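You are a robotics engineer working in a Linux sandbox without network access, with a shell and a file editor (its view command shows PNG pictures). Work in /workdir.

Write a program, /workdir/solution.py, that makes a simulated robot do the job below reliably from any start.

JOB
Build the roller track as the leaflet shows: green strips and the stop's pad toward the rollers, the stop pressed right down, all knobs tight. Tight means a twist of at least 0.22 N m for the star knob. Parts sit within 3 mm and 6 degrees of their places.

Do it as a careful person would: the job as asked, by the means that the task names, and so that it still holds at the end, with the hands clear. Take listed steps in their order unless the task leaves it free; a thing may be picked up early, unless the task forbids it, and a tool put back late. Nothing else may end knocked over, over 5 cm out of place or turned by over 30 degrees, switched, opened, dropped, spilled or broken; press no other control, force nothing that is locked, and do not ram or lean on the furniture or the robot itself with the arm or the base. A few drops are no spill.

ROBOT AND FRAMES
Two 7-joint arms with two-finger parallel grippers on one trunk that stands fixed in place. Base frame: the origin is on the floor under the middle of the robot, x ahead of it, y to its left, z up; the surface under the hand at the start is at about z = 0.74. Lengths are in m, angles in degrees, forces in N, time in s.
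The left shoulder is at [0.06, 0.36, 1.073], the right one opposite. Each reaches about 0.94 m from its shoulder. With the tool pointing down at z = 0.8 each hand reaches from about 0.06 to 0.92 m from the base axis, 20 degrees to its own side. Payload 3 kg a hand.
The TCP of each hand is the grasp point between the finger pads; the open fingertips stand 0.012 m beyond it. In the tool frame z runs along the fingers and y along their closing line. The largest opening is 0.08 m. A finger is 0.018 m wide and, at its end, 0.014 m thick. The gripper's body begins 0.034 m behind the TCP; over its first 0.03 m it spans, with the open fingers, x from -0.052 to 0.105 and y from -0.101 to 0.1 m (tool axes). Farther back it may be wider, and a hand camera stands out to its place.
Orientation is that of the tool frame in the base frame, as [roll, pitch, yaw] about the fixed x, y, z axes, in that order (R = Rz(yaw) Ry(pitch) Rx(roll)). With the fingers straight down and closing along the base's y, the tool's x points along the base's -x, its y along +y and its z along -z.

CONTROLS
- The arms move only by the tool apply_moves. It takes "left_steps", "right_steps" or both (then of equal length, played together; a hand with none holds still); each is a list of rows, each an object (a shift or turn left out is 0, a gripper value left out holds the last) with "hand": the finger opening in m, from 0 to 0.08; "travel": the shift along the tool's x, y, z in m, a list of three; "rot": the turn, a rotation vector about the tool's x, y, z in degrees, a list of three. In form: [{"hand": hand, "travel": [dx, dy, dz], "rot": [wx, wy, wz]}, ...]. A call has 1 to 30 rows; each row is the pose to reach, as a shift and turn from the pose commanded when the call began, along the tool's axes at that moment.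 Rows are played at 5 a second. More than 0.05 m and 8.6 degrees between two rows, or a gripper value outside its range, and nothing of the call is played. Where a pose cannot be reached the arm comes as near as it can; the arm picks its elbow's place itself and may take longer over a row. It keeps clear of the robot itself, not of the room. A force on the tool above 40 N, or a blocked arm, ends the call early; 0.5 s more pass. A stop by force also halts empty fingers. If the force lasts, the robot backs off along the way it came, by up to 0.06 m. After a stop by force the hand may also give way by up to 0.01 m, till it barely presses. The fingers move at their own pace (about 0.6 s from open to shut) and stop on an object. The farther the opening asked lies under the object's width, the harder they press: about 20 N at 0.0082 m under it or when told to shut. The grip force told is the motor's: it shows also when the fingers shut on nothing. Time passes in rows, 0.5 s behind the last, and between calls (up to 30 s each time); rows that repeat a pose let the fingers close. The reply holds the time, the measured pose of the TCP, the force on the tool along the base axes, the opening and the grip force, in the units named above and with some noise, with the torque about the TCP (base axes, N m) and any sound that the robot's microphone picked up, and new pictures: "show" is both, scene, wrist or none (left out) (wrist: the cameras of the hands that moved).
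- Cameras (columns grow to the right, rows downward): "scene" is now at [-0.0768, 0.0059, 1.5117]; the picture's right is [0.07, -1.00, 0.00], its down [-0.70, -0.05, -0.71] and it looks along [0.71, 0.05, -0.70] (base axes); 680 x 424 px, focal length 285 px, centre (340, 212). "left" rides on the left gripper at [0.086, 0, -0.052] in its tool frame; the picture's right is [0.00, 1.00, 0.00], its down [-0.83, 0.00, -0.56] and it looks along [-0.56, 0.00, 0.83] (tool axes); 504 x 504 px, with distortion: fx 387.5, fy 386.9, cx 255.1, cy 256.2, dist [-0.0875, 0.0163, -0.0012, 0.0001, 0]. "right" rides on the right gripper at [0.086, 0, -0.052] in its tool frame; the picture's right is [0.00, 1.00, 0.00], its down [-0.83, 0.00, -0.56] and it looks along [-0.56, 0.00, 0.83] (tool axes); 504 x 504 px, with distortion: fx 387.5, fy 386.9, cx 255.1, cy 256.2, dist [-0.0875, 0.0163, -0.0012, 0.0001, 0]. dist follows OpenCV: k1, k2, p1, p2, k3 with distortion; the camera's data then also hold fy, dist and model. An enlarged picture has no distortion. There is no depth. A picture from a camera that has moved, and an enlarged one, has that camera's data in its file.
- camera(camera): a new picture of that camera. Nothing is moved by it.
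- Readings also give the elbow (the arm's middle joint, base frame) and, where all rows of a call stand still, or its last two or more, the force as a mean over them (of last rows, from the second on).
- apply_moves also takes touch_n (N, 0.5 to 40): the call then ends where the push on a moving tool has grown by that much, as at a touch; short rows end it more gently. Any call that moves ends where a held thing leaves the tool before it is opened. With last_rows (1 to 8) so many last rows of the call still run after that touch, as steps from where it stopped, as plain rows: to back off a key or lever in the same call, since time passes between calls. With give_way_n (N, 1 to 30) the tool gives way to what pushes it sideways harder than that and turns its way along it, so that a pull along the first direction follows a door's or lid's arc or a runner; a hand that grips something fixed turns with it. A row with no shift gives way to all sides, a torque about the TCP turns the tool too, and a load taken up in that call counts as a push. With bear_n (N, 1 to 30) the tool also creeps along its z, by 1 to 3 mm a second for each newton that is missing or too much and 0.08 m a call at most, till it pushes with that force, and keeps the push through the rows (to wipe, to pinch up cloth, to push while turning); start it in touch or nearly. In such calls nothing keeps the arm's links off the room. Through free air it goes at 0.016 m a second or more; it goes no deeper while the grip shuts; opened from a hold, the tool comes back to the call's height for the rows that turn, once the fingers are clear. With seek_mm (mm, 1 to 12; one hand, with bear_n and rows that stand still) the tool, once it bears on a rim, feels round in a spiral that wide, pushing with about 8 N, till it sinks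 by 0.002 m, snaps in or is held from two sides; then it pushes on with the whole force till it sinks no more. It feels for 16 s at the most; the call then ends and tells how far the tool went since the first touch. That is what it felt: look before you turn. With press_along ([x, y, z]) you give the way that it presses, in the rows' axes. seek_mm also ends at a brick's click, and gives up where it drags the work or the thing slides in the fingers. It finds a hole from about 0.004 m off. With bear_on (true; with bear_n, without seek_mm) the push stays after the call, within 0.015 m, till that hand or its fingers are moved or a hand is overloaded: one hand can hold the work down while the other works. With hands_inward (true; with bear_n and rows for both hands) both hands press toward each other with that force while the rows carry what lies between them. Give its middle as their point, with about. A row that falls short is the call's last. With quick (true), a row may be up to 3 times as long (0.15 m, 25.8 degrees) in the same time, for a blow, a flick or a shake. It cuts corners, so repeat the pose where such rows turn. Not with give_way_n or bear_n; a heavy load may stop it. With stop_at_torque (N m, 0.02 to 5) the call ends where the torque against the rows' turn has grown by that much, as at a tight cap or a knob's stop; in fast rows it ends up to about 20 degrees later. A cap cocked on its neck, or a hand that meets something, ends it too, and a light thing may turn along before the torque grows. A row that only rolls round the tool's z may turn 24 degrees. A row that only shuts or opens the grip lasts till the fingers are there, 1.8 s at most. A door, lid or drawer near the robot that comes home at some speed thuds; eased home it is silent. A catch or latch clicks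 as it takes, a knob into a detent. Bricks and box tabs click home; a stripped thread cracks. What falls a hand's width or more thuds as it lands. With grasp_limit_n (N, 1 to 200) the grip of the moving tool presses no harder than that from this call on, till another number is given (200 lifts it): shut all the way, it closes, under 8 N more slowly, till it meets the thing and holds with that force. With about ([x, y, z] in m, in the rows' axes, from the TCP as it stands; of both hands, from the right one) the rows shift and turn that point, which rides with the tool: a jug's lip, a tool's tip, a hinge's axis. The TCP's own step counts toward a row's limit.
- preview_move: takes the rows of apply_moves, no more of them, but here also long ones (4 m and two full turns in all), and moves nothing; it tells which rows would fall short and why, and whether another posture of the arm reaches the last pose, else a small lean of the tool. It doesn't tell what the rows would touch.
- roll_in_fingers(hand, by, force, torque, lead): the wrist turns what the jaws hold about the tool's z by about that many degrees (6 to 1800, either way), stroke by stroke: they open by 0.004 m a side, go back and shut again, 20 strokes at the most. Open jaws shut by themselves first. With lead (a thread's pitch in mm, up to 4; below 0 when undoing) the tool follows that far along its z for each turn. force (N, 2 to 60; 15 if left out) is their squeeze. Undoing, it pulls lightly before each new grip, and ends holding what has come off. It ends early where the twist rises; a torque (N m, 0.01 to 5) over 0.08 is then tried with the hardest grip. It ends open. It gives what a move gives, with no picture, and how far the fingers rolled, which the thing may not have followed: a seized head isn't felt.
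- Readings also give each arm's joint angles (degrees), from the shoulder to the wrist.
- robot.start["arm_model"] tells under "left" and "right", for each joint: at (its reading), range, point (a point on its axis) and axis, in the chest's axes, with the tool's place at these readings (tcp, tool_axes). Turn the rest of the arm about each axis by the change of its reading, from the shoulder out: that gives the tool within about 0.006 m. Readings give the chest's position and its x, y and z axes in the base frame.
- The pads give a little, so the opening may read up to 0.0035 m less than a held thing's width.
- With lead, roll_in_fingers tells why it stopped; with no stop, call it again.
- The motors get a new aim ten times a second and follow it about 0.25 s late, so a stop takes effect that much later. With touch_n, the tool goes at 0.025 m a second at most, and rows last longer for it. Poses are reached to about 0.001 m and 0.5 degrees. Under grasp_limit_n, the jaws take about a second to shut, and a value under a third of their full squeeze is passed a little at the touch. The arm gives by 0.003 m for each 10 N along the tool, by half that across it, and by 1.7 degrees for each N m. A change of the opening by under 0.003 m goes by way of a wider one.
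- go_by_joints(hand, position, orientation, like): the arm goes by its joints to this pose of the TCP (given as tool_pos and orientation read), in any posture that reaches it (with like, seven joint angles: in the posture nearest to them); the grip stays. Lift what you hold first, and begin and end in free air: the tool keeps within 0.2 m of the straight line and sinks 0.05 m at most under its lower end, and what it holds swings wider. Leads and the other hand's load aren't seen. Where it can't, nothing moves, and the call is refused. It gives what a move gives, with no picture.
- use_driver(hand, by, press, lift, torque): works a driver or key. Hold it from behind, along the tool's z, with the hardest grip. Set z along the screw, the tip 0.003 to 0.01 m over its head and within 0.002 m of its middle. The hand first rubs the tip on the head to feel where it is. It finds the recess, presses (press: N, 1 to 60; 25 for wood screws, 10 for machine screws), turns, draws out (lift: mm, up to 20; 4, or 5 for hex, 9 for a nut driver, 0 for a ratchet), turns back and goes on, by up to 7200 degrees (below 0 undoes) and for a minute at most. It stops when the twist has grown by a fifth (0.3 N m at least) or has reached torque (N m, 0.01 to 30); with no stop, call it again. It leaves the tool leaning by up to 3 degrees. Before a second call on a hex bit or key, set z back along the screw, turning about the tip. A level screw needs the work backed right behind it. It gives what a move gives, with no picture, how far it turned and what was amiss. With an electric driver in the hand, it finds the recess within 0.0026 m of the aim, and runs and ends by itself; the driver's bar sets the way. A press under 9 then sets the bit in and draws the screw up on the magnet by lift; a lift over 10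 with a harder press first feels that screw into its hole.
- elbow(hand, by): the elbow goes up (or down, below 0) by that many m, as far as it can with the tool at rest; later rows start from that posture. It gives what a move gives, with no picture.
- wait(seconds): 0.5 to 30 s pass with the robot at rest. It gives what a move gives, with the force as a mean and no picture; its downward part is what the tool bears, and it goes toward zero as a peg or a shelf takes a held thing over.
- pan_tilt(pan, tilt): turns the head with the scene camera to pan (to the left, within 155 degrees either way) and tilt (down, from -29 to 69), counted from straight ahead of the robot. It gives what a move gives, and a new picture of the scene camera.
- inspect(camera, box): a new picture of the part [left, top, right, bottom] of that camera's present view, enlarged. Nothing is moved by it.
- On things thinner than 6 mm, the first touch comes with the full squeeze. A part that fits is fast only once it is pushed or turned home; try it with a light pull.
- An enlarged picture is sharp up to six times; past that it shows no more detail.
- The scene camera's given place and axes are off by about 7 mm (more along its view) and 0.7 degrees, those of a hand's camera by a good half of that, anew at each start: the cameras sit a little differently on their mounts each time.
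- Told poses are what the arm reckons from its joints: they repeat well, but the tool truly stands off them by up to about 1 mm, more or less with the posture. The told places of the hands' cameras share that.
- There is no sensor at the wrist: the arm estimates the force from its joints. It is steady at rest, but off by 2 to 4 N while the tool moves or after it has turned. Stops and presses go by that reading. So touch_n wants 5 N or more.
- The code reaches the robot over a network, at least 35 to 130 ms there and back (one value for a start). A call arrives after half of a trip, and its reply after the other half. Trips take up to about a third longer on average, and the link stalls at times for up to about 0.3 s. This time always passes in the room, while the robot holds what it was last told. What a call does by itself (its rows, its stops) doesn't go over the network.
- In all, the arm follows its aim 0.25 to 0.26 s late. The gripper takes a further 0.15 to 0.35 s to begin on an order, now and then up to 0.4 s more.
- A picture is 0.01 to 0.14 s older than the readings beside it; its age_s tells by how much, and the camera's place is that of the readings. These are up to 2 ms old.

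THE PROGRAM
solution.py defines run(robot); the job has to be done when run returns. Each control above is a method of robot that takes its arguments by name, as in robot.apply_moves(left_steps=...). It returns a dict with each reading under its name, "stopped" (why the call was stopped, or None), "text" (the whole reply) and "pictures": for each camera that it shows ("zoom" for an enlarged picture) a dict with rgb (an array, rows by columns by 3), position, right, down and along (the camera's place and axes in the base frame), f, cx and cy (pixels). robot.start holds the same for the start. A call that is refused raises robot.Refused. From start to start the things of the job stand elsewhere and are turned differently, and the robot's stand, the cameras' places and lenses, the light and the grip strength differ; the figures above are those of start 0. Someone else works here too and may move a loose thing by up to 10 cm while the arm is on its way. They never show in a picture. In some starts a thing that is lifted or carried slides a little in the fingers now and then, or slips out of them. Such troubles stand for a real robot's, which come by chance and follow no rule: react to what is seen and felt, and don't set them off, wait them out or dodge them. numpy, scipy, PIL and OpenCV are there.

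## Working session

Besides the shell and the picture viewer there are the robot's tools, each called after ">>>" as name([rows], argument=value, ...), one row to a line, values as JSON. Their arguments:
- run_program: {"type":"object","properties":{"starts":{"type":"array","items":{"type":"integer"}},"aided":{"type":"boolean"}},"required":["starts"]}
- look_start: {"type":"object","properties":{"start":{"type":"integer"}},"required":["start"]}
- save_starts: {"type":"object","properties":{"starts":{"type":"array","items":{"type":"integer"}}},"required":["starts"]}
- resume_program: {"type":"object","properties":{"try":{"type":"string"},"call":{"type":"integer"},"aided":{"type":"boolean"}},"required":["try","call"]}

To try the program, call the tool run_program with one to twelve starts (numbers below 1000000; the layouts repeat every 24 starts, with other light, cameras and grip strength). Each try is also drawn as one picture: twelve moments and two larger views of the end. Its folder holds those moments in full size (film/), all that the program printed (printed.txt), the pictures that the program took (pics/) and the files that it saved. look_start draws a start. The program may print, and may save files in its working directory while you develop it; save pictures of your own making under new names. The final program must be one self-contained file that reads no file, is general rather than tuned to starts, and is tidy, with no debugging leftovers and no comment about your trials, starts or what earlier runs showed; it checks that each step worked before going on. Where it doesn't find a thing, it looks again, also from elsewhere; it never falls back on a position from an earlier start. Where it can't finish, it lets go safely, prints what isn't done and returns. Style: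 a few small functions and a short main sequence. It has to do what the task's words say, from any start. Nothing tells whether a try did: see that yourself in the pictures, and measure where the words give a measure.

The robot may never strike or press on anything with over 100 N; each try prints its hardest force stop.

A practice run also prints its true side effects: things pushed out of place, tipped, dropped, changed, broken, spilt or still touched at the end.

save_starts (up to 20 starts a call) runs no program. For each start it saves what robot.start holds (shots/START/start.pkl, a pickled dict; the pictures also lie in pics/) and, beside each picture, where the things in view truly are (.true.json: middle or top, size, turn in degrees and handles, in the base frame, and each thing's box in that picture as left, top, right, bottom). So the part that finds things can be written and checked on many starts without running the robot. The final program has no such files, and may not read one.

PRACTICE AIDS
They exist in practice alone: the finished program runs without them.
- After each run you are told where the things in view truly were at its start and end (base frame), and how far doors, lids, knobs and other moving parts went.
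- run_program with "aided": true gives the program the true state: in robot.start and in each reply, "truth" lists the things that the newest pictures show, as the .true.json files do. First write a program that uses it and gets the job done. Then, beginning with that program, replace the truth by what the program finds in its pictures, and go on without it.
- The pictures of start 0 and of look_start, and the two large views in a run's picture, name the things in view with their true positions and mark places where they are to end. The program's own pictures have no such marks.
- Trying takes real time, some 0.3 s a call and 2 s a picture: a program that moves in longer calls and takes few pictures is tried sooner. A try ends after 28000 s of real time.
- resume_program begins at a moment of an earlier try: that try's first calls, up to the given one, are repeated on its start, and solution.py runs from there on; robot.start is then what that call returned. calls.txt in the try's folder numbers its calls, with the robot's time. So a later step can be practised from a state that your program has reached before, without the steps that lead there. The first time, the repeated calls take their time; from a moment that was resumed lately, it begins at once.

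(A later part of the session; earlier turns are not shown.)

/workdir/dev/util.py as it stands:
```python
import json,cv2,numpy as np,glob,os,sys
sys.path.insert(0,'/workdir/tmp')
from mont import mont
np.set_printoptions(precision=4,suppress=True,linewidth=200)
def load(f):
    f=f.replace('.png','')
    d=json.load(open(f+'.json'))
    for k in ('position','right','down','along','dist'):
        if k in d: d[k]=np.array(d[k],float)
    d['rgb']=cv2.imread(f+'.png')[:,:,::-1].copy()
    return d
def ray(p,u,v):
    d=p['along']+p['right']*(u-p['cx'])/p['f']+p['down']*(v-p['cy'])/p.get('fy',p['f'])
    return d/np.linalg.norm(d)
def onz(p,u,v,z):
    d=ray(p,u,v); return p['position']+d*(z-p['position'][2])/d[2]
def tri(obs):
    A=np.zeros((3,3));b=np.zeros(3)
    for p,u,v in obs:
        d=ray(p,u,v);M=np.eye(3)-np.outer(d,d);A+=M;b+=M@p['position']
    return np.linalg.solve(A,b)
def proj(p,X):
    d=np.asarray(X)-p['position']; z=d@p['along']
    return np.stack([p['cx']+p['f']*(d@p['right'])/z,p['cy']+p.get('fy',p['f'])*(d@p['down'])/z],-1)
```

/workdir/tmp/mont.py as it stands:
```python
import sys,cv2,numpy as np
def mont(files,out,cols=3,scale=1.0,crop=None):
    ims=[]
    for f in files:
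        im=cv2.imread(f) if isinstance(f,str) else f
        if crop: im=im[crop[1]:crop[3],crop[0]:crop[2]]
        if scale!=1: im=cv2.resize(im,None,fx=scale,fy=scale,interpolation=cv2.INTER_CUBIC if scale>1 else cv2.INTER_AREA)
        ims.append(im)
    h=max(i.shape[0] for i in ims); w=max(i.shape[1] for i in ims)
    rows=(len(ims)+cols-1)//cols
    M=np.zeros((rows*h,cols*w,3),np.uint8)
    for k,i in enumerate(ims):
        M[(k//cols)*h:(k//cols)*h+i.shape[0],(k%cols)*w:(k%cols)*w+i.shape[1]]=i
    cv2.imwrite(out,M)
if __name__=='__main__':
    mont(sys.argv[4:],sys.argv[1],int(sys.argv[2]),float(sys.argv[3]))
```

View /workdir/tmp/a.png

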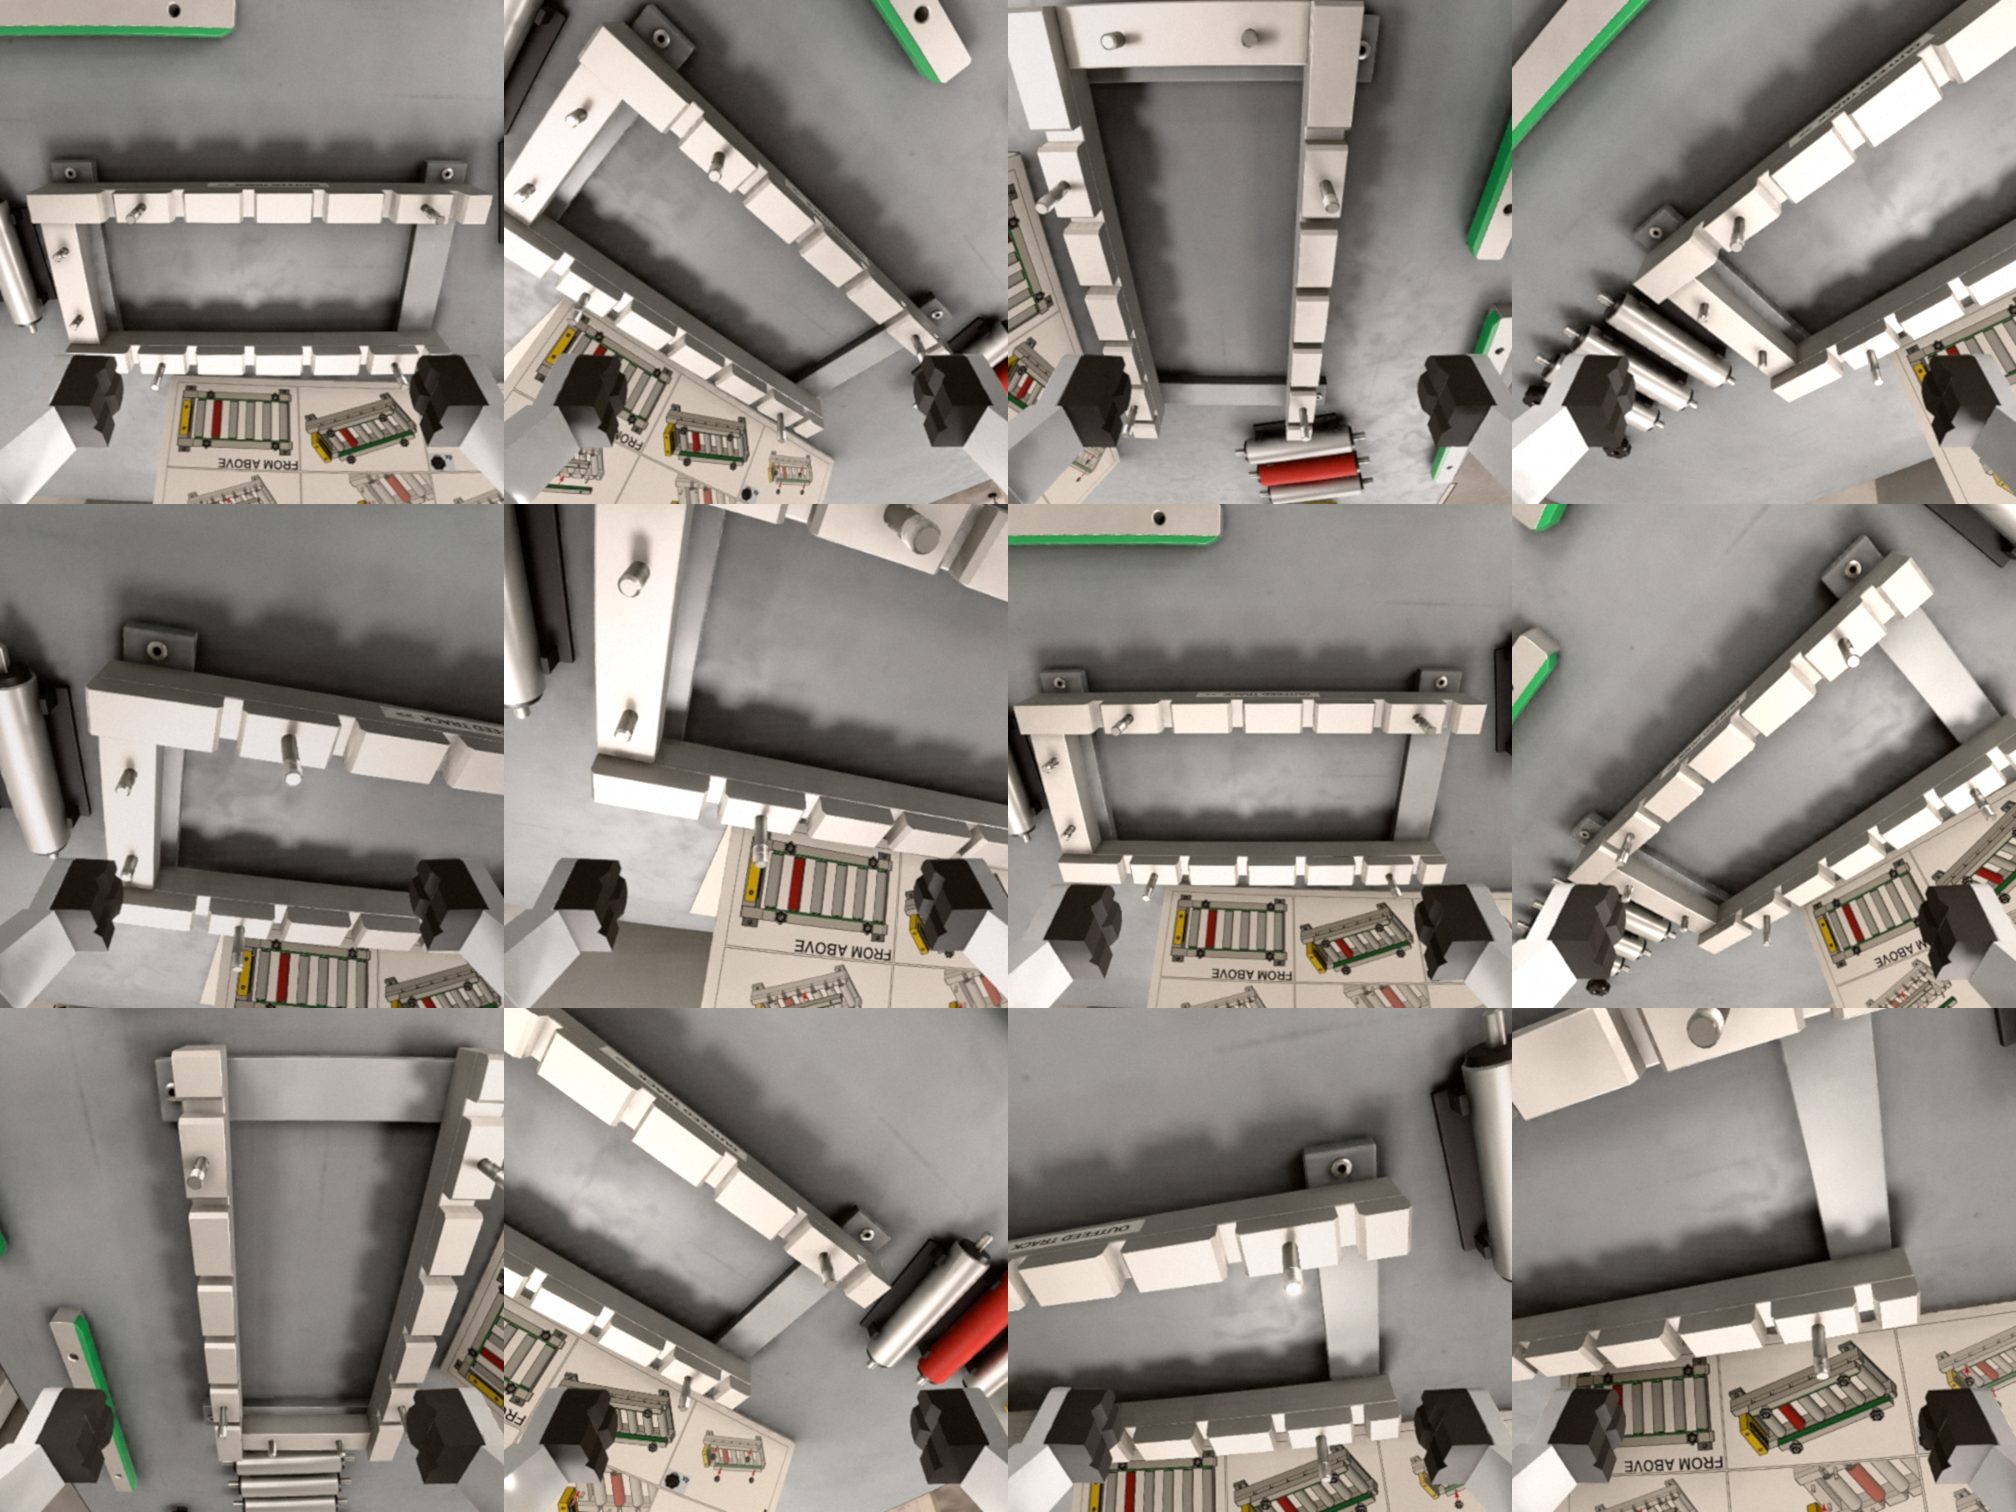

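View /workdir/tmp/b.png

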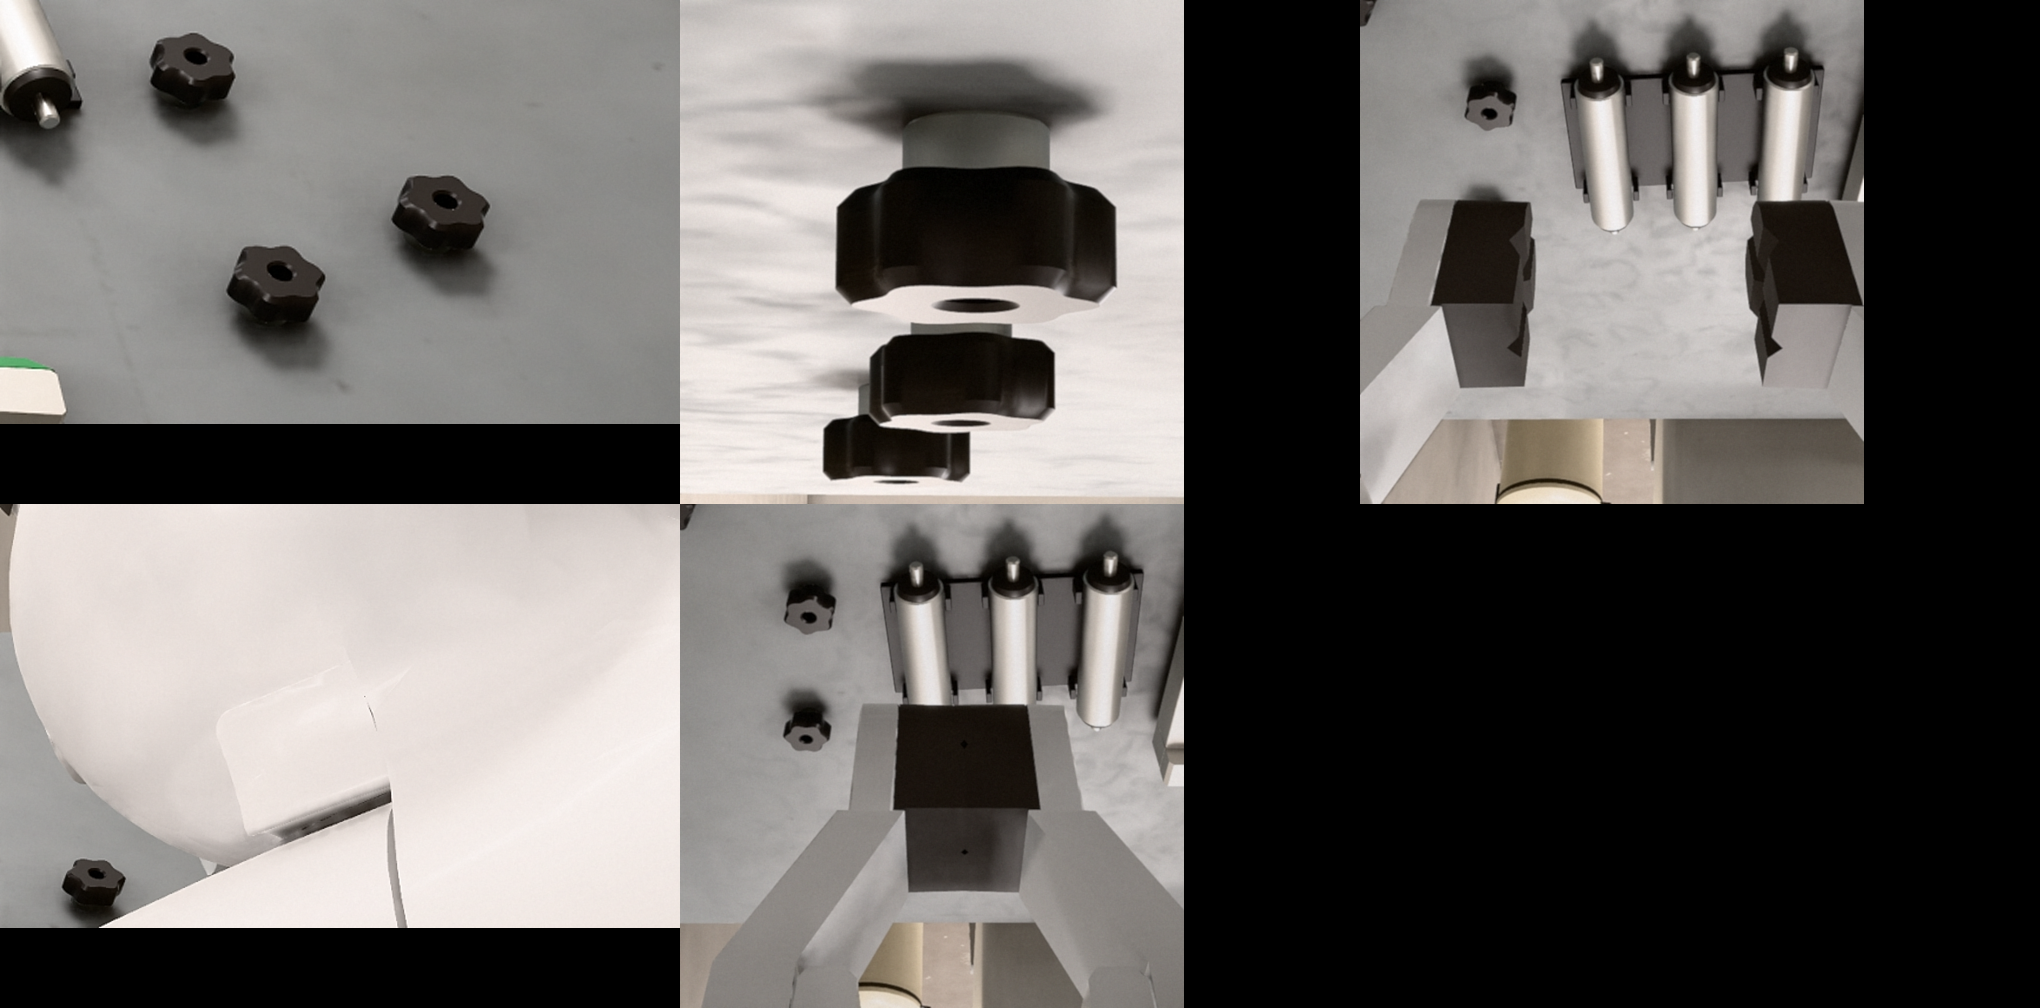

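```bash
cd /workdir; cat > dev/fit0.py <<'E'
from util import *
from scipy.spatial import ConvexHull
from scipy.spatial.transform import Rotation as Rot
from scipy.optimize import least_squares
def pose(p=(0,0,0),rv=(0,0,0)):
    T=np.eye(4);T[:3,:3]=Rot.from_rotvec(rv).as_matrix();T[:3,3]=p;return T
def app(T,P): return np.asarray(P)@T[:3,:3].T+T[:3,3]
class View:
    def __init__(s,p):
        s.T=np.eye(4); s.T[:3,:3]=Rot.from_matrix(np.c_[p['right'],p['down'],p['along']]).as_matrix(); s.T[:3,3]=p['position']
        s.f=np.array([p['f'],p.get('fy',p['f'])]); s.c=np.array([p['cx'],p['cy']]); s.dist=p.get('dist'); s.rgb=p['rgb']
        s.im=cv2.GaussianBlur(s.rgb.astype(np.float32),(0,0),0.7)
    def proj(s,P,X=np.eye(4),k=1.0,dc=0):
        Q=app(np.linalg.inv(s.T@X),P); x=Q[...,:2]/Q[...,2:]
        if s.dist is not None:
            k1,k2,p1,p2,k3=s.dist; r=(x**2).sum(-1,keepdims=True); a,b=x[...,:1],x[...,1:]
            x=x*(1+k1*r+k2*r*r+k3*r**3)+np.concatenate([2*p1*a*b+p2*(r+2*a*a),p1*(r+2*b*b)+2*p2*a*b],-1)
        return x*s.f*k+s.c+dc
    def search(s,uv,n,reach):
        o=np.arange(-reach-1,reach+1.01,0.5); t=n[:,::-1]*[1,-1]
        prof=0
        for a in (-1,0,1):
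            g=(uv[:,None]+n[:,None]*o[:,None]+a*t[:,None]).astype(np.float32)
            prof=prof+cv2.remap(s.im,g[...,0],g[...,1],cv2.INTER_LINEAR,borderMode=cv2.BORDER_REPLICATE)/3
        g=np.linalg.norm(prof[:,2:]-prof[:,:-2],axis=-1); o=o[1:-1]
        pk=(g[:,1:-1]>=g[:,2:])&(g[:,1:-1]>g[:,:-2])
        sc=pk*g[:,1:-1]*np.exp(-0.5*(o[1:-1]/reach)**2*2)
        k=sc.argmax(1)+1; i=np.arange(len(k))
        a,b,c=g[i,k-1],g[i,k],g[i,k+1]
        d=o[k]+0.25*(a-c)/np.minimum(a-2*b+c,-1e-6)
        return np.where(sc.max(1)>0,d,0),b*(sc.max(1)>0)
def blocked(solids,eye,P):
    out=np.zeros(len(P),bool)
    for E in solids:
        a=P@E[:,:3].T+E[:,3]+2e-4; b=(eye-P)@E[:,:3].T
        with np.errstate(all='ignore'): t=-a/b
        lo=np.where(b<0,t,0).max(1).clip(0); hi=np.where(b>0,t,1).min(1)
        out|=lo<hi
    return out
def box(x0,x1,y0,y1,z0,z1): return np.array([[x,y,z] for x in (x0,x1) for y in (y0,y1) for z in (z0,z1)])
def planes(P): return np.unique(ConvexHull(P).equations.round(7),axis=0)
def draw(v,uv,scale=2,col=(0,0,255),im=None):
    if im is None: im=cv2.resize(v.rgb[:,:,::-1],None,fx=scale,fy=scale,interpolation=cv2.INTER_CUBIC)
    for u in uv:
        if np.all(np.abs(u)<5000): cv2.circle(im,tuple(np.round(((u+.5)*scale-.5)*16).astype(int)),10,col,-1,cv2.LINE_AA,4)
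    return im
E
cat > dev/framedims.py <<'E'
from fit0 import *
names=['Lh','Wi','Wo','Zt','Zf','y0','pitch','sw','c','cz','sy1','sy2','sx','sr','py','px','pr','by0','by1','bz']
g0=np.array([0.185,0.061,0.085,0.044,0.031,0.157,0.056,0.0045,0.003,0.003,0.129,-0.096,0.073,0.004,-0.170,0.033,0.004,-0.185,-0.158,0.031])
def edges(g,eye):
    Lh,Wi,Wo,Zt,Zf,y0,pitch,sw,c,cz,sy1,sy2,sx,sr,py,px,pr,by0,by1,bz=g
    E=[];S=[]
    ys=y0-pitch*np.arange(6)
    for s in (-1,1):
        S.append(planes(box(s*Wi,s*Wo,-Lh,Lh,0.008,Zf)))
        for k in range(7):
            a=Lh if k==0 else ys[k-1]-sw; b=-Lh if k==6 else ys[k]+sw
            ca=0 if k==0 else c; cb=0 if k==6 else c
            pr_=[(a,Zf),(a,Zt-cz),(a-ca,Zt),(b+cb,Zt),(b,Zt-cz),(b,Zf)]
            S.append(planes([(s*x,y,z) for x in (Wi,Wo) for y,z in pr_]))
            for x in (s*Wi,s*Wo):
                E.append(((x,a-ca,Zt),(x,b+cb,Zt),8))
                E.append(((x,a,Zf),(x,a,Zt-cz),3));E.append(((x,b,Zf),(x,b,Zt-cz),3))
                if k<6: E.append(((x,b,Zf),(x,b-2*sw,Zf),2)); E.append(((x,b,Zt-cz),(x,b+c,Zt),1))
                if k>0: E.append(((x,a,Zt-cz),(x,a-c,Zt),1))
            E.append(((s*Wi,a-ca,Zt),(s*Wo,a-ca,Zt),5)); E.append(((s*Wi,b+cb,Zt),(s*Wo,b+cb,Zt),5))
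        for x,y,r,z0,z1 in ((s*sx,sy1,sr,Zt+.002,Zt+.02),(s*sx,sy2,sr,Zt+.002,Zt+.02),(s*px,py,pr,bz+.001,bz+.011)):
            d=np.array([x,y])-eye[:2]; d/=np.linalg.norm(d)
            for q in (-1,1): E.append(((x-q*r*d[1],y+q*r*d[0],z0),(x-q*r*d[1],y+q*r*d[0],z1),6))
    E.append(((-Wi,by0,bz),(Wi,by0,bz),12));E.append(((-Wi,by1,bz),(Wi,by1,bz),12))
    P=[];T=[]
    for a,b,n in E:
        a,b=np.array(a),np.array(b)
        for t in (np.arange(n)+1)/(n+1): P.append(a+(b-a)*t);T.append((b-a)/np.linalg.norm(b-a))
    return np.array(P),np.array(T),S
D='runs/005_start0/pics/'
fs=sorted(glob.glob(D+'*.png'))[4:40]
mode=sys.argv[1]
views=[(View(load(f)),int(i>=18)) for i,f in enumerate(fs) if str(i%3) in mode]
x=np.r_[0.815,-0.003,0.74,0,0,0,0.815,-0.003,0.74,0,0,0,np.zeros(12),g0,0,0]
def unpack(x,a): return pose(x[6*a:6*a+3],x[6*a+3:6*a+6]),pose(x[12+6*a:15+6*a],x[15+6*a:18+6*a])
for it,reach in enumerate((12,10,8,6,5,4,3,3,2,2,2)):
    obs=[]
    for v,a in views:
        F,X=unpack(x,a); eye=app(np.linalg.inv(F),(v.T@X)[:3,3]); g=x[24:-2].copy()
        P,T,S=edges(g,eye)
        J=np.stack([(edges(g+1e-5*np.eye(len(g))[j],eye)[0]-P)/1e-5 for j in range(len(g))],-1) if not hasattr(v,'J') else v.J
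        v.J=J
        uv=v.proj(app(F,P),X,1+x[-2+a]); t=v.proj(app(F,P+1e-4*T),X,1+x[-2+a])-uv; L=np.linalg.norm(t,axis=1); n=(t/L[:,None])[:,::-1]*[1,-1]
        xy=(uv-v.c)/v.f
        ok=~blocked(S,eye,P)&(uv>6).all(1)&(uv<498).all(1)&~((xy[:,1]>0.22)&(abs(xy[:,0])>0.3))&(L>0.4*L.max()*0.5)
        d,w=v.search(uv[ok],n[ok],reach*v.f[0]/387); k=w>15
        obs.append((v,a,P[ok][k],J[ok][k],g,(uv[ok]+n[ok]*d[:,None])[k],n[ok][k]))
    def res(x,parts=False):
        r=[]
        for v,a,P,J,g,m,n in obs:
            F,X=unpack(x,a); r.append(((v.proj(app(F,P+J@(x[24:-2]-g)),X,1+x[-2+a])-m)*n).sum(1))
        if parts: return r
        return np.concatenate(r+[(x[24:-2]-g0)*(3e4 if it<2 else 100),x[-2:]*(1e4 if it<4 else float(sys.argv[2]))])
    x=least_squares(res,x,loss='cauchy',f_scale=reach/4,x_scale='jac',max_nfev=15).x
    print(reach,[round(float(np.median(abs(r))),2) for r in res(x,True)])
for a in (0,1): print('frame',x[6*a:6*a+3],np.degrees(x[6*a+3:6*a+6]),'cam',x[12+6*a:15+6*a]*1000,np.degrees(x[15+6*a:18+6*a]),x[-2+a])
print({n:round(float(v*1000),2) for n,v in zip(names,x[24:])})
ims=[]
for v,a,P,J,g,m,n in obs[:8]:
    F,X=unpack(x,a); ims.append(draw(v,v.proj(app(F,P+J@(x[24:-2]-g)),X,1+x[-2+a])))
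mont(ims[::2],'tmp/a.png',2)
np.save('tmp/x5.npy',x)
E
time python3 dev/framedims.py 0 1; time python3 dev/framedims.py 12 1
```

```text
12 [1.73, 2.51, 1.41, 2.09, 1.15, 2.32, 2.01, 2.81, 2.72, 2.05, 3.13, 2.06]
10 [0.91, 1.0, 1.58, 0.75, 1.04, 1.13, 0.89, 1.18, 1.69, 1.09, 1.24, 1.27]
8 [0.65, 0.82, 0.95, 0.69, 0.91, 0.92, 0.67, 0.88, 1.17, 0.66, 0.89, 0.64]
6 [0.49, 0.62, 0.65, 0.5, 0.65, 0.71, 0.63, 0.52, 0.69, 0.4, 0.77, 0.49]
5 [0.39, 0.44, 0.43, 0.46, 0.53, 0.52, 0.56, 0.37, 0.48, 0.38, 0.56, 0.43]
4 [0.32, 0.38, 0.58, 0.28, 0.48, 0.61, 0.47, 0.48, 0.64, 0.37, 0.5, 0.46]
3 [0.26, 0.31, 0.42, 0.24, 0.33, 0.34, 0.3, 0.25, 0.4, 0.29, 0.3, 0.45]
3 [0.24, 0.3, 0.32, 0.19, 0.26, 0.31, 0.26, 0.2, 0.29, 0.16, 0.26, 0.25]
2 [0.19, 0.25, 0.29, 0.19, 0.22, 0.28, 0.22, 0.2, 0.27, 0.14, 0.2, 0.24]
2 [0.19, 0.24, 0.29, 0.19, 0.23, 0.29, 0.22, 0.19, 0.27, 0.14, 0.19, 0.23]
2 [0.19, 0.25, 0.29, 0.2, 0.23, 0.29, 0.23, 0.2, 0.27, 0.14, 0.19, 0.24]
frame [ 0.8153 -0.0068  0.7459] [0.015  0.2404 0.0002] cam [-2.5157  5.0625 -1.9621] [-0.1876 -0.1331 -0.1218] -0.0002619183784051392
frame [ 0.8134 -0.0089  0.746 ] [-0.0146  0.1764 -0.0991] cam [ 0.07   -1.1286  1.162 ] [-0.1979 -0.5896  0.1199] -0.0006410184635237003
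{'Lh': 186.42, 'Wi': 54.02, 'Wo': 77.98, 'Zt': 44.68, 'Zf': 30.96, 'y0': 158.84, 'pitch': 55.89, 'sw': 4.56, 'c': 2.2, 'cz': 3.74, 'sy1': 132.24, 'sy2': -95.05, 'sx': 72.97, 'sr': 2.55, 'py': -169.73, 'px': 30.99, 'pr': 2.54, 'by0': -187.33, 'by1': -156.75, 'bz': 30.36}
12 [1.58, 4.19, 2.13, 1.99, 1.69, 1.83, 1.6, 4.18, 0.91, 1.84, 1.95, 3.04, 1.73, 3.63, 2.89, 7.76, 2.43, 1.9, 1.65, 3.05, 3.09, 10.73, 1.87, 2.82]
10 [0.76, 1.39, 0.86, 1.57, 1.57, 1.62, 0.63, 1.19, 0.93, 1.61, 1.73, 1.95, 0.74, 1.27, 1.02, 1.7, 1.85, 1.5, 0.94, 1.71, 0.91, 1.51, 0.98, 2.8]
8 [0.56, 0.98, 0.71, 1.52, 0.98, 0.9, 0.67, 1.07, 0.81, 1.54, 1.16, 1.12, 0.55, 0.95, 0.78, 1.34, 1.55, 1.51, 0.72, 0.99, 0.66, 1.2, 0.74, 1.55]
6 [0.44, 0.94, 0.53, 0.82, 0.67, 0.64, 0.51, 0.66, 0.8, 1.41, 1.04, 1.38, 0.41, 0.83, 0.51, 0.86, 0.93, 1.28, 0.64, 0.78, 0.72, 1.01, 0.59, 1.64]
real	0m22.329s
user	0m32.996s
sys	0m0.393s
Traceback (most recent call last):
  File "/workdir/dev/framedims.py", line 46, in <module>
    d,w=v.search(uv[ok],n[ok],reach*v.f[0]/387); k=w>15
        ~~~~~~~~^^^^^^^^^^^^^^^^^^^^^^^^^^^^^^^
  File "/workdir/dev/fit0.py", line 24, in search
    prof=prof+cv2.remap(s.im,g[...,0],g[...,1],cv2.INTER_LINEAR,borderMode=cv2.BORDER_REPLICATE)/3
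              ~~~~~~~~~^^^^^^^^^^^^^^^^^^^^^^^^^^^^^^^^^^^^^^^^^^^^^^^^^^^^^^^^^^^^^^^^^^^^^^^^^
cv2.error: OpenCV(4.12.0) /io/opencv/modules/imgproc/src/imgwarp.cpp:1703: error: (-215:Assertion failed) !_map1.empty() in function 'remap'


real	0m14.972s
user	0m19.135s
sys	0m0.327s
```

View /workdir/tmp/a.png

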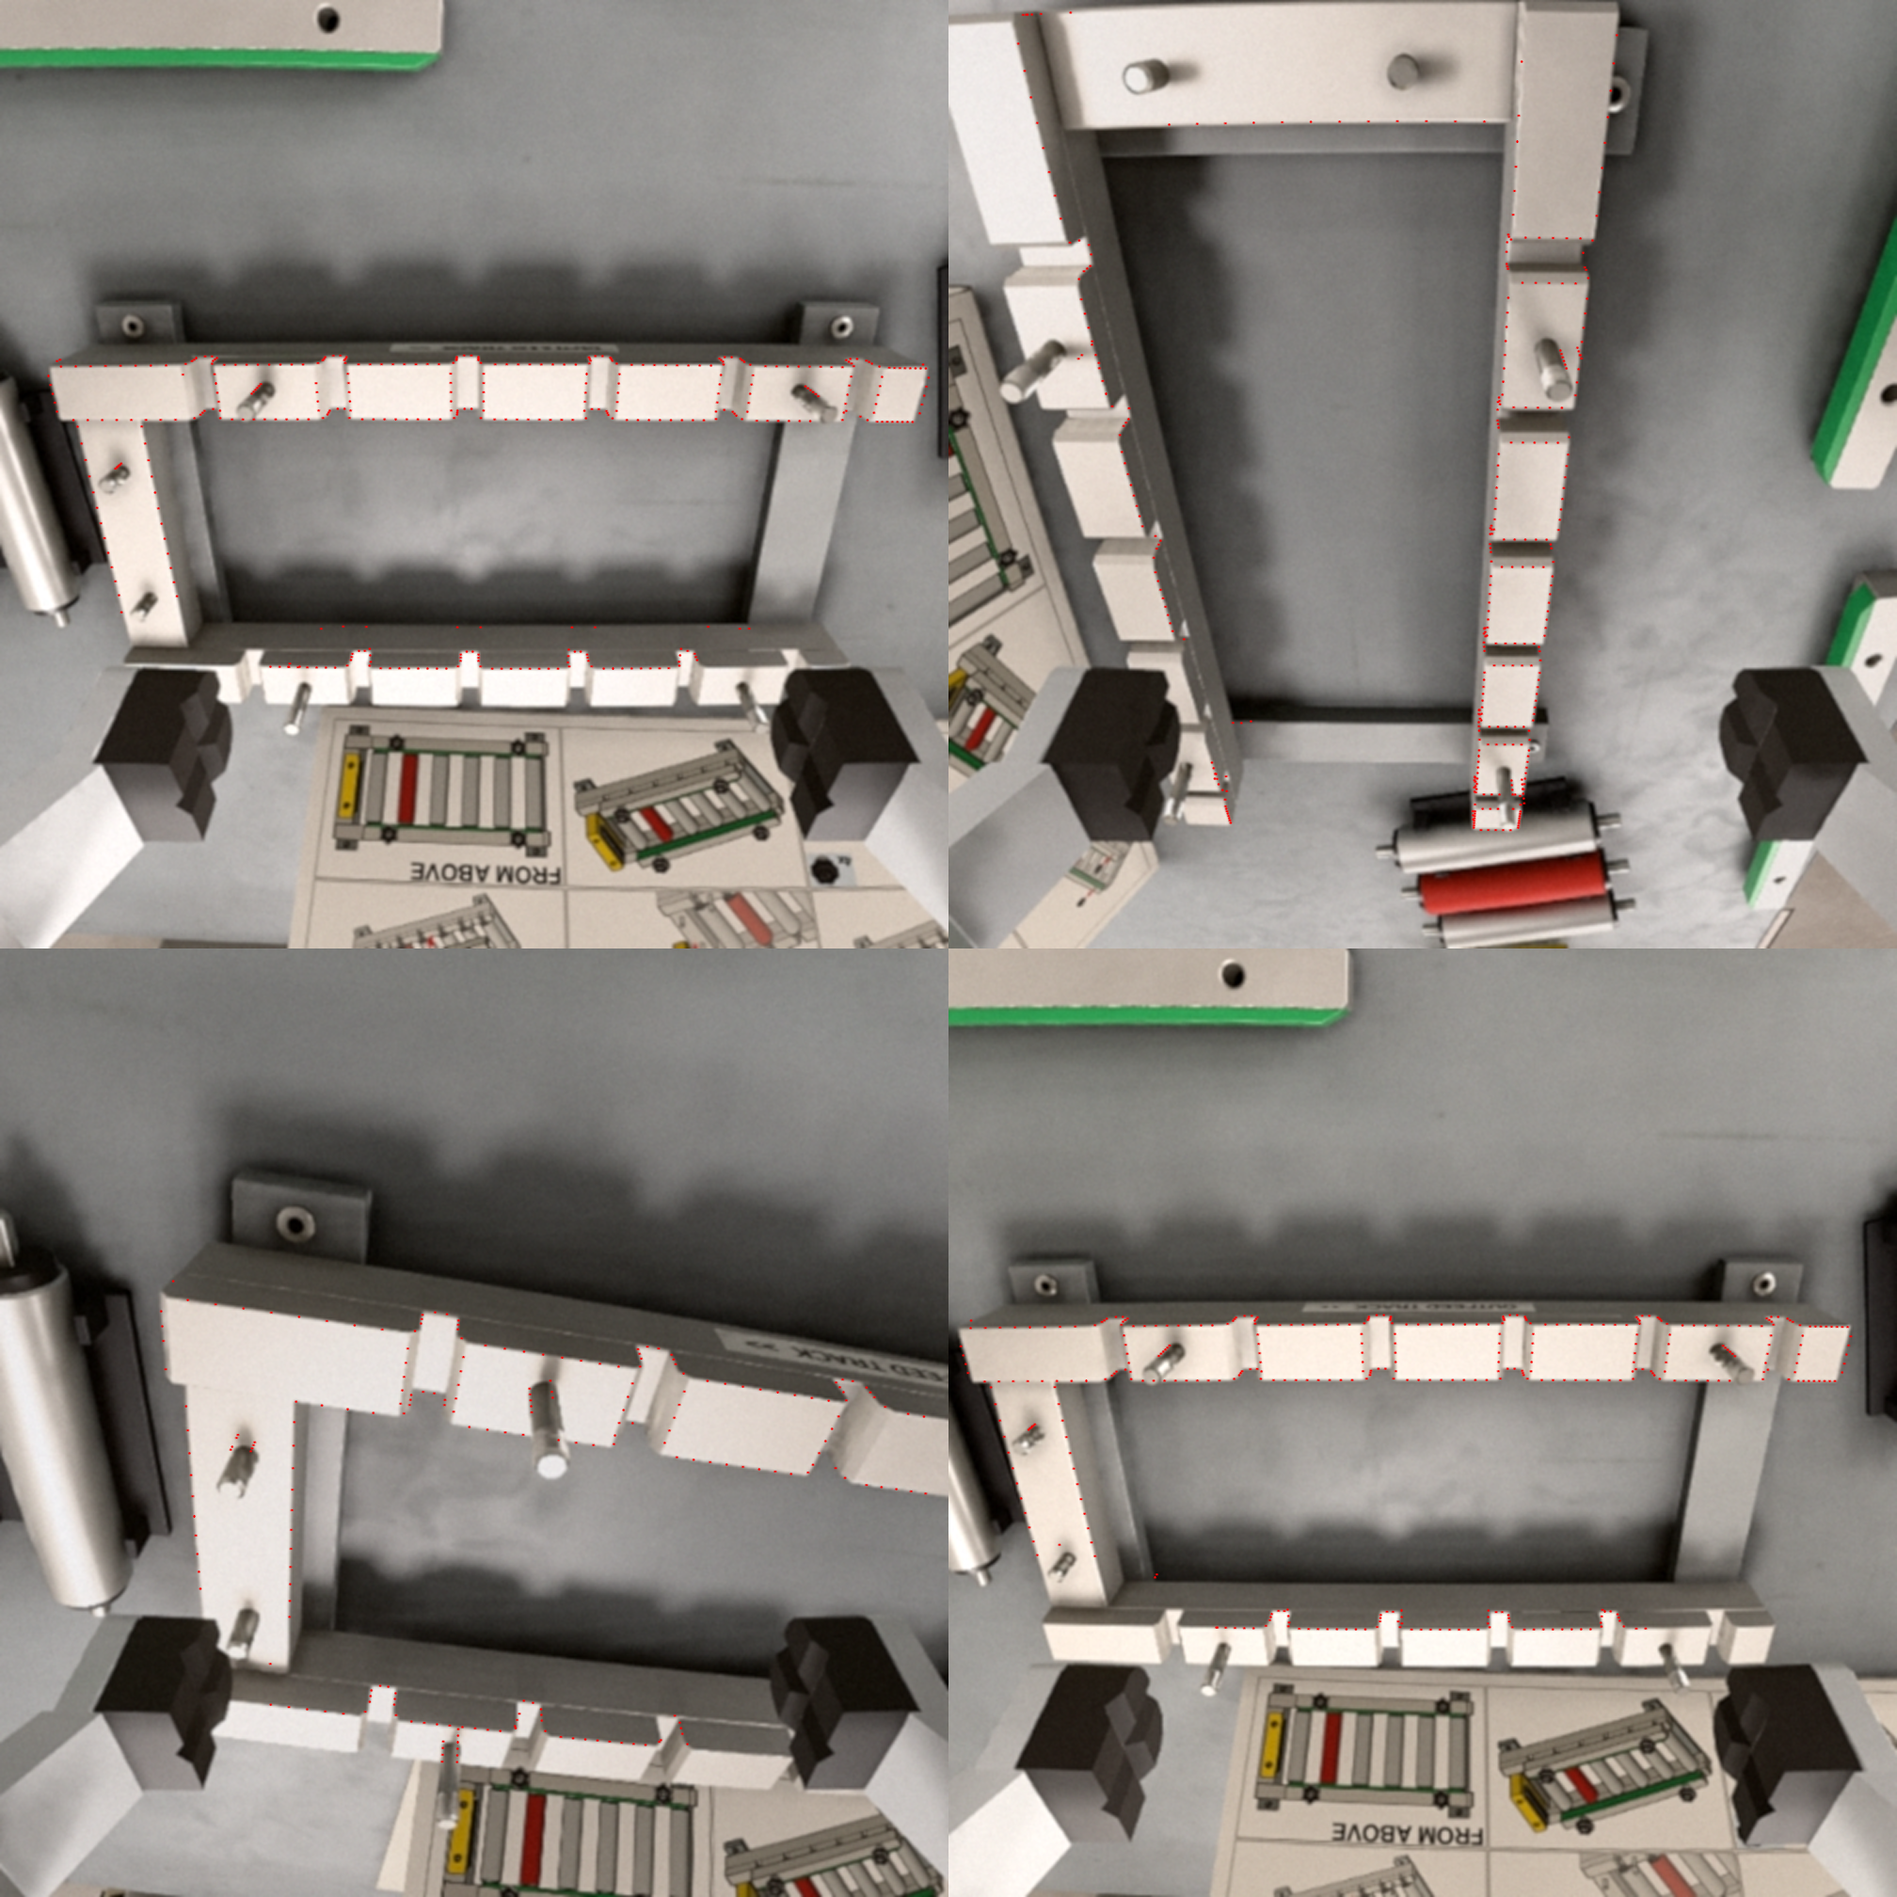

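```bash
cd /workdir; sed -i 's/^g0=.*/g0=np.array([0.187,0.054,0.078,0.050,0.036,0.159,0.056,0.0046,0.0025,0.003,0.131,-0.093,0.066,0.004,-0.172,0.032,0.004,-0.187,-0.157,0.036])/; s/^x=np.r_.*/x=np.r_[np.load("tmp\/x5.npy")[:24],g0,0,0]; x[[2,8]]=0.7406/; s/(12,10,8,6,5,4,3,3,2,2,2)/(4,4,3,3,2,2,1.5)/; s/^np.save.*//' dev/framedims.py; time python3 dev/framedims.py 0 1; time python3 dev/framedims.py 12 1
```

```text
4 [0.26, 0.27, 0.33, 0.21, 0.27, 0.3, 0.27, 0.19, 0.39, 0.14, 0.25, 0.23]
4 [0.26, 0.26, 0.36, 0.2, 0.26, 0.39, 0.28, 0.21, 0.39, 0.15, 0.26, 0.27]
3 [0.21, 0.25, 0.34, 0.19, 0.22, 0.32, 0.25, 0.2, 0.29, 0.15, 0.23, 0.23]
3 [0.23, 0.27, 0.31, 0.2, 0.23, 0.34, 0.25, 0.21, 0.31, 0.15, 0.22, 0.22]
2 [0.19, 0.25, 0.31, 0.19, 0.21, 0.3, 0.23, 0.19, 0.27, 0.15, 0.21, 0.22]
2 [0.19, 0.24, 0.31, 0.19, 0.21, 0.3, 0.23, 0.19, 0.28, 0.15, 0.2, 0.21]
1.5 [0.18, 0.22, 0.28, 0.2, 0.2, 0.28, 0.22, 0.18, 0.25, 0.14, 0.18, 0.19]
frame [ 0.8152 -0.0062  0.7405] [-0.0071  0.2483  0.0116] cam [-2.5921  5.1266 -1.8732] [-0.1666 -0.1117 -0.1375] -0.0006259342952612305
frame [ 0.8134 -0.0083  0.7405] [-0.0312  0.1634 -0.1095] cam [ 0.0778 -1.2167  1.2306] [-0.2032 -0.5932  0.1237] -0.000617021659805166
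{'Lh': 185.88, 'Wi': 54.0, 'Wo': 77.98, 'Zt': 50.09, 'Zf': 36.36, 'y0': 158.3, 'pitch': 55.9, 'sw': 4.55, 'c': 2.22, 'cz': 3.64, 'sy1': 130.4, 'sy2': -93.07, 'sx': 67.01, 'sr': 3.6, 'py': -177.27, 'px': 34.76, 'pr': 9.45, 'by0': -187.99, 'by1': -157.4, 'bz': 35.55}
4 [0.28, 0.22, 0.27, 0.38, 0.29, 0.43, 0.21, 0.45, 0.28, 0.25, 0.26, 0.43, 0.28, 0.35, 0.31, 0.25, 0.29, 0.31, 0.26, 0.31, 0.31, 0.19, 0.23, 0.71]
4 [0.27, 0.23, 0.26, 0.34, 0.28, 0.43, 0.23, 0.46, 0.26, 0.26, 0.25, 0.5, 0.26, 0.33, 0.32, 0.24, 0.28, 0.33, 0.26, 0.32, 0.31, 0.23, 0.22, 0.67]
3 [0.25, 0.23, 0.25, 0.29, 0.29, 0.4, 0.23, 0.39, 0.22, 0.25, 0.29, 0.42, 0.24, 0.29, 0.31, 0.22, 0.26, 0.31, 0.27, 0.3, 0.28, 0.21, 0.21, 0.67]
3 [0.26, 0.21, 0.25, 0.31, 0.28, 0.4, 0.24, 0.4, 0.24, 0.24, 0.28, 0.42, 0.23, 0.26, 0.31, 0.22, 0.26, 0.32, 0.27, 0.3, 0.27, 0.19, 0.21, 0.67]
2 [0.24, 0.14, 0.24, 0.29, 0.27, 0.39, 0.21, 0.37, 0.19, 0.25, 0.25, 0.35, 0.22, 0.29, 0.3, 0.19, 0.26, 0.27, 0.26, 0.25, 0.24, 0.21, 0.2, 0.59]
2 [0.23, 0.15, 0.24, 0.29, 0.28, 0.39, 0.21, 0.39, 0.19, 0.25, 0.24, 0.36, 0.23, 0.29, 0.29, 0.2, 0.25, 0.29, 0.25, 0.25, 0.25, 0.21, 0.21, 0.59]
1.5 [0.23, 0.13, 0.23, 0.3, 0.24, 0.36, 0.2, 0.32, 0.19, 0.26, 0.22, 0.35, 0.2, 0.29, 0.28, 0.19, 0.23, 0.25, 0.23, 0.25, 0.24, 0.2, 0.17, 0.66]
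frame [ 0.8153 -0.007   0.7394] [-0.0408  0.2236  0.0166] cam [-2.6197  4.5373 -1.2935] [-0.1418 -0.1328 -0.1542] -0.0010305048008196632
frame [ 0.8134 -0.0093  0.7396] [-0.028   0.1971 -0.1309] cam [ 0.2164 -1.6197  1.7559] [-0.1631 -0.645   0.1337] -0.0014068833721664435
{'Lh': 187.07, 'Wi': 54.16, 'Wo': 78.1, 'Zt': 50.09, 'Zf': 36.26, 'y0': 159.41, 'pitch': 55.98, 'sw': 4.57, 'c': 2.23, 'cz': 3.51, 'sy1': 131.42, 'sy2': -92.42, 'sx': 67.18, 'sr': 3.7, 'py': -170.74, 'px': 31.71, 'pr': 3.46, 'by0': -187.43, 'by1': -156.85, 'bz': 35.65}
real	0m10.748s
user	0m16.427s
sys	0m0.184s

real	0m18.447s
user	0m24.273s
sys	0m0.278s
```

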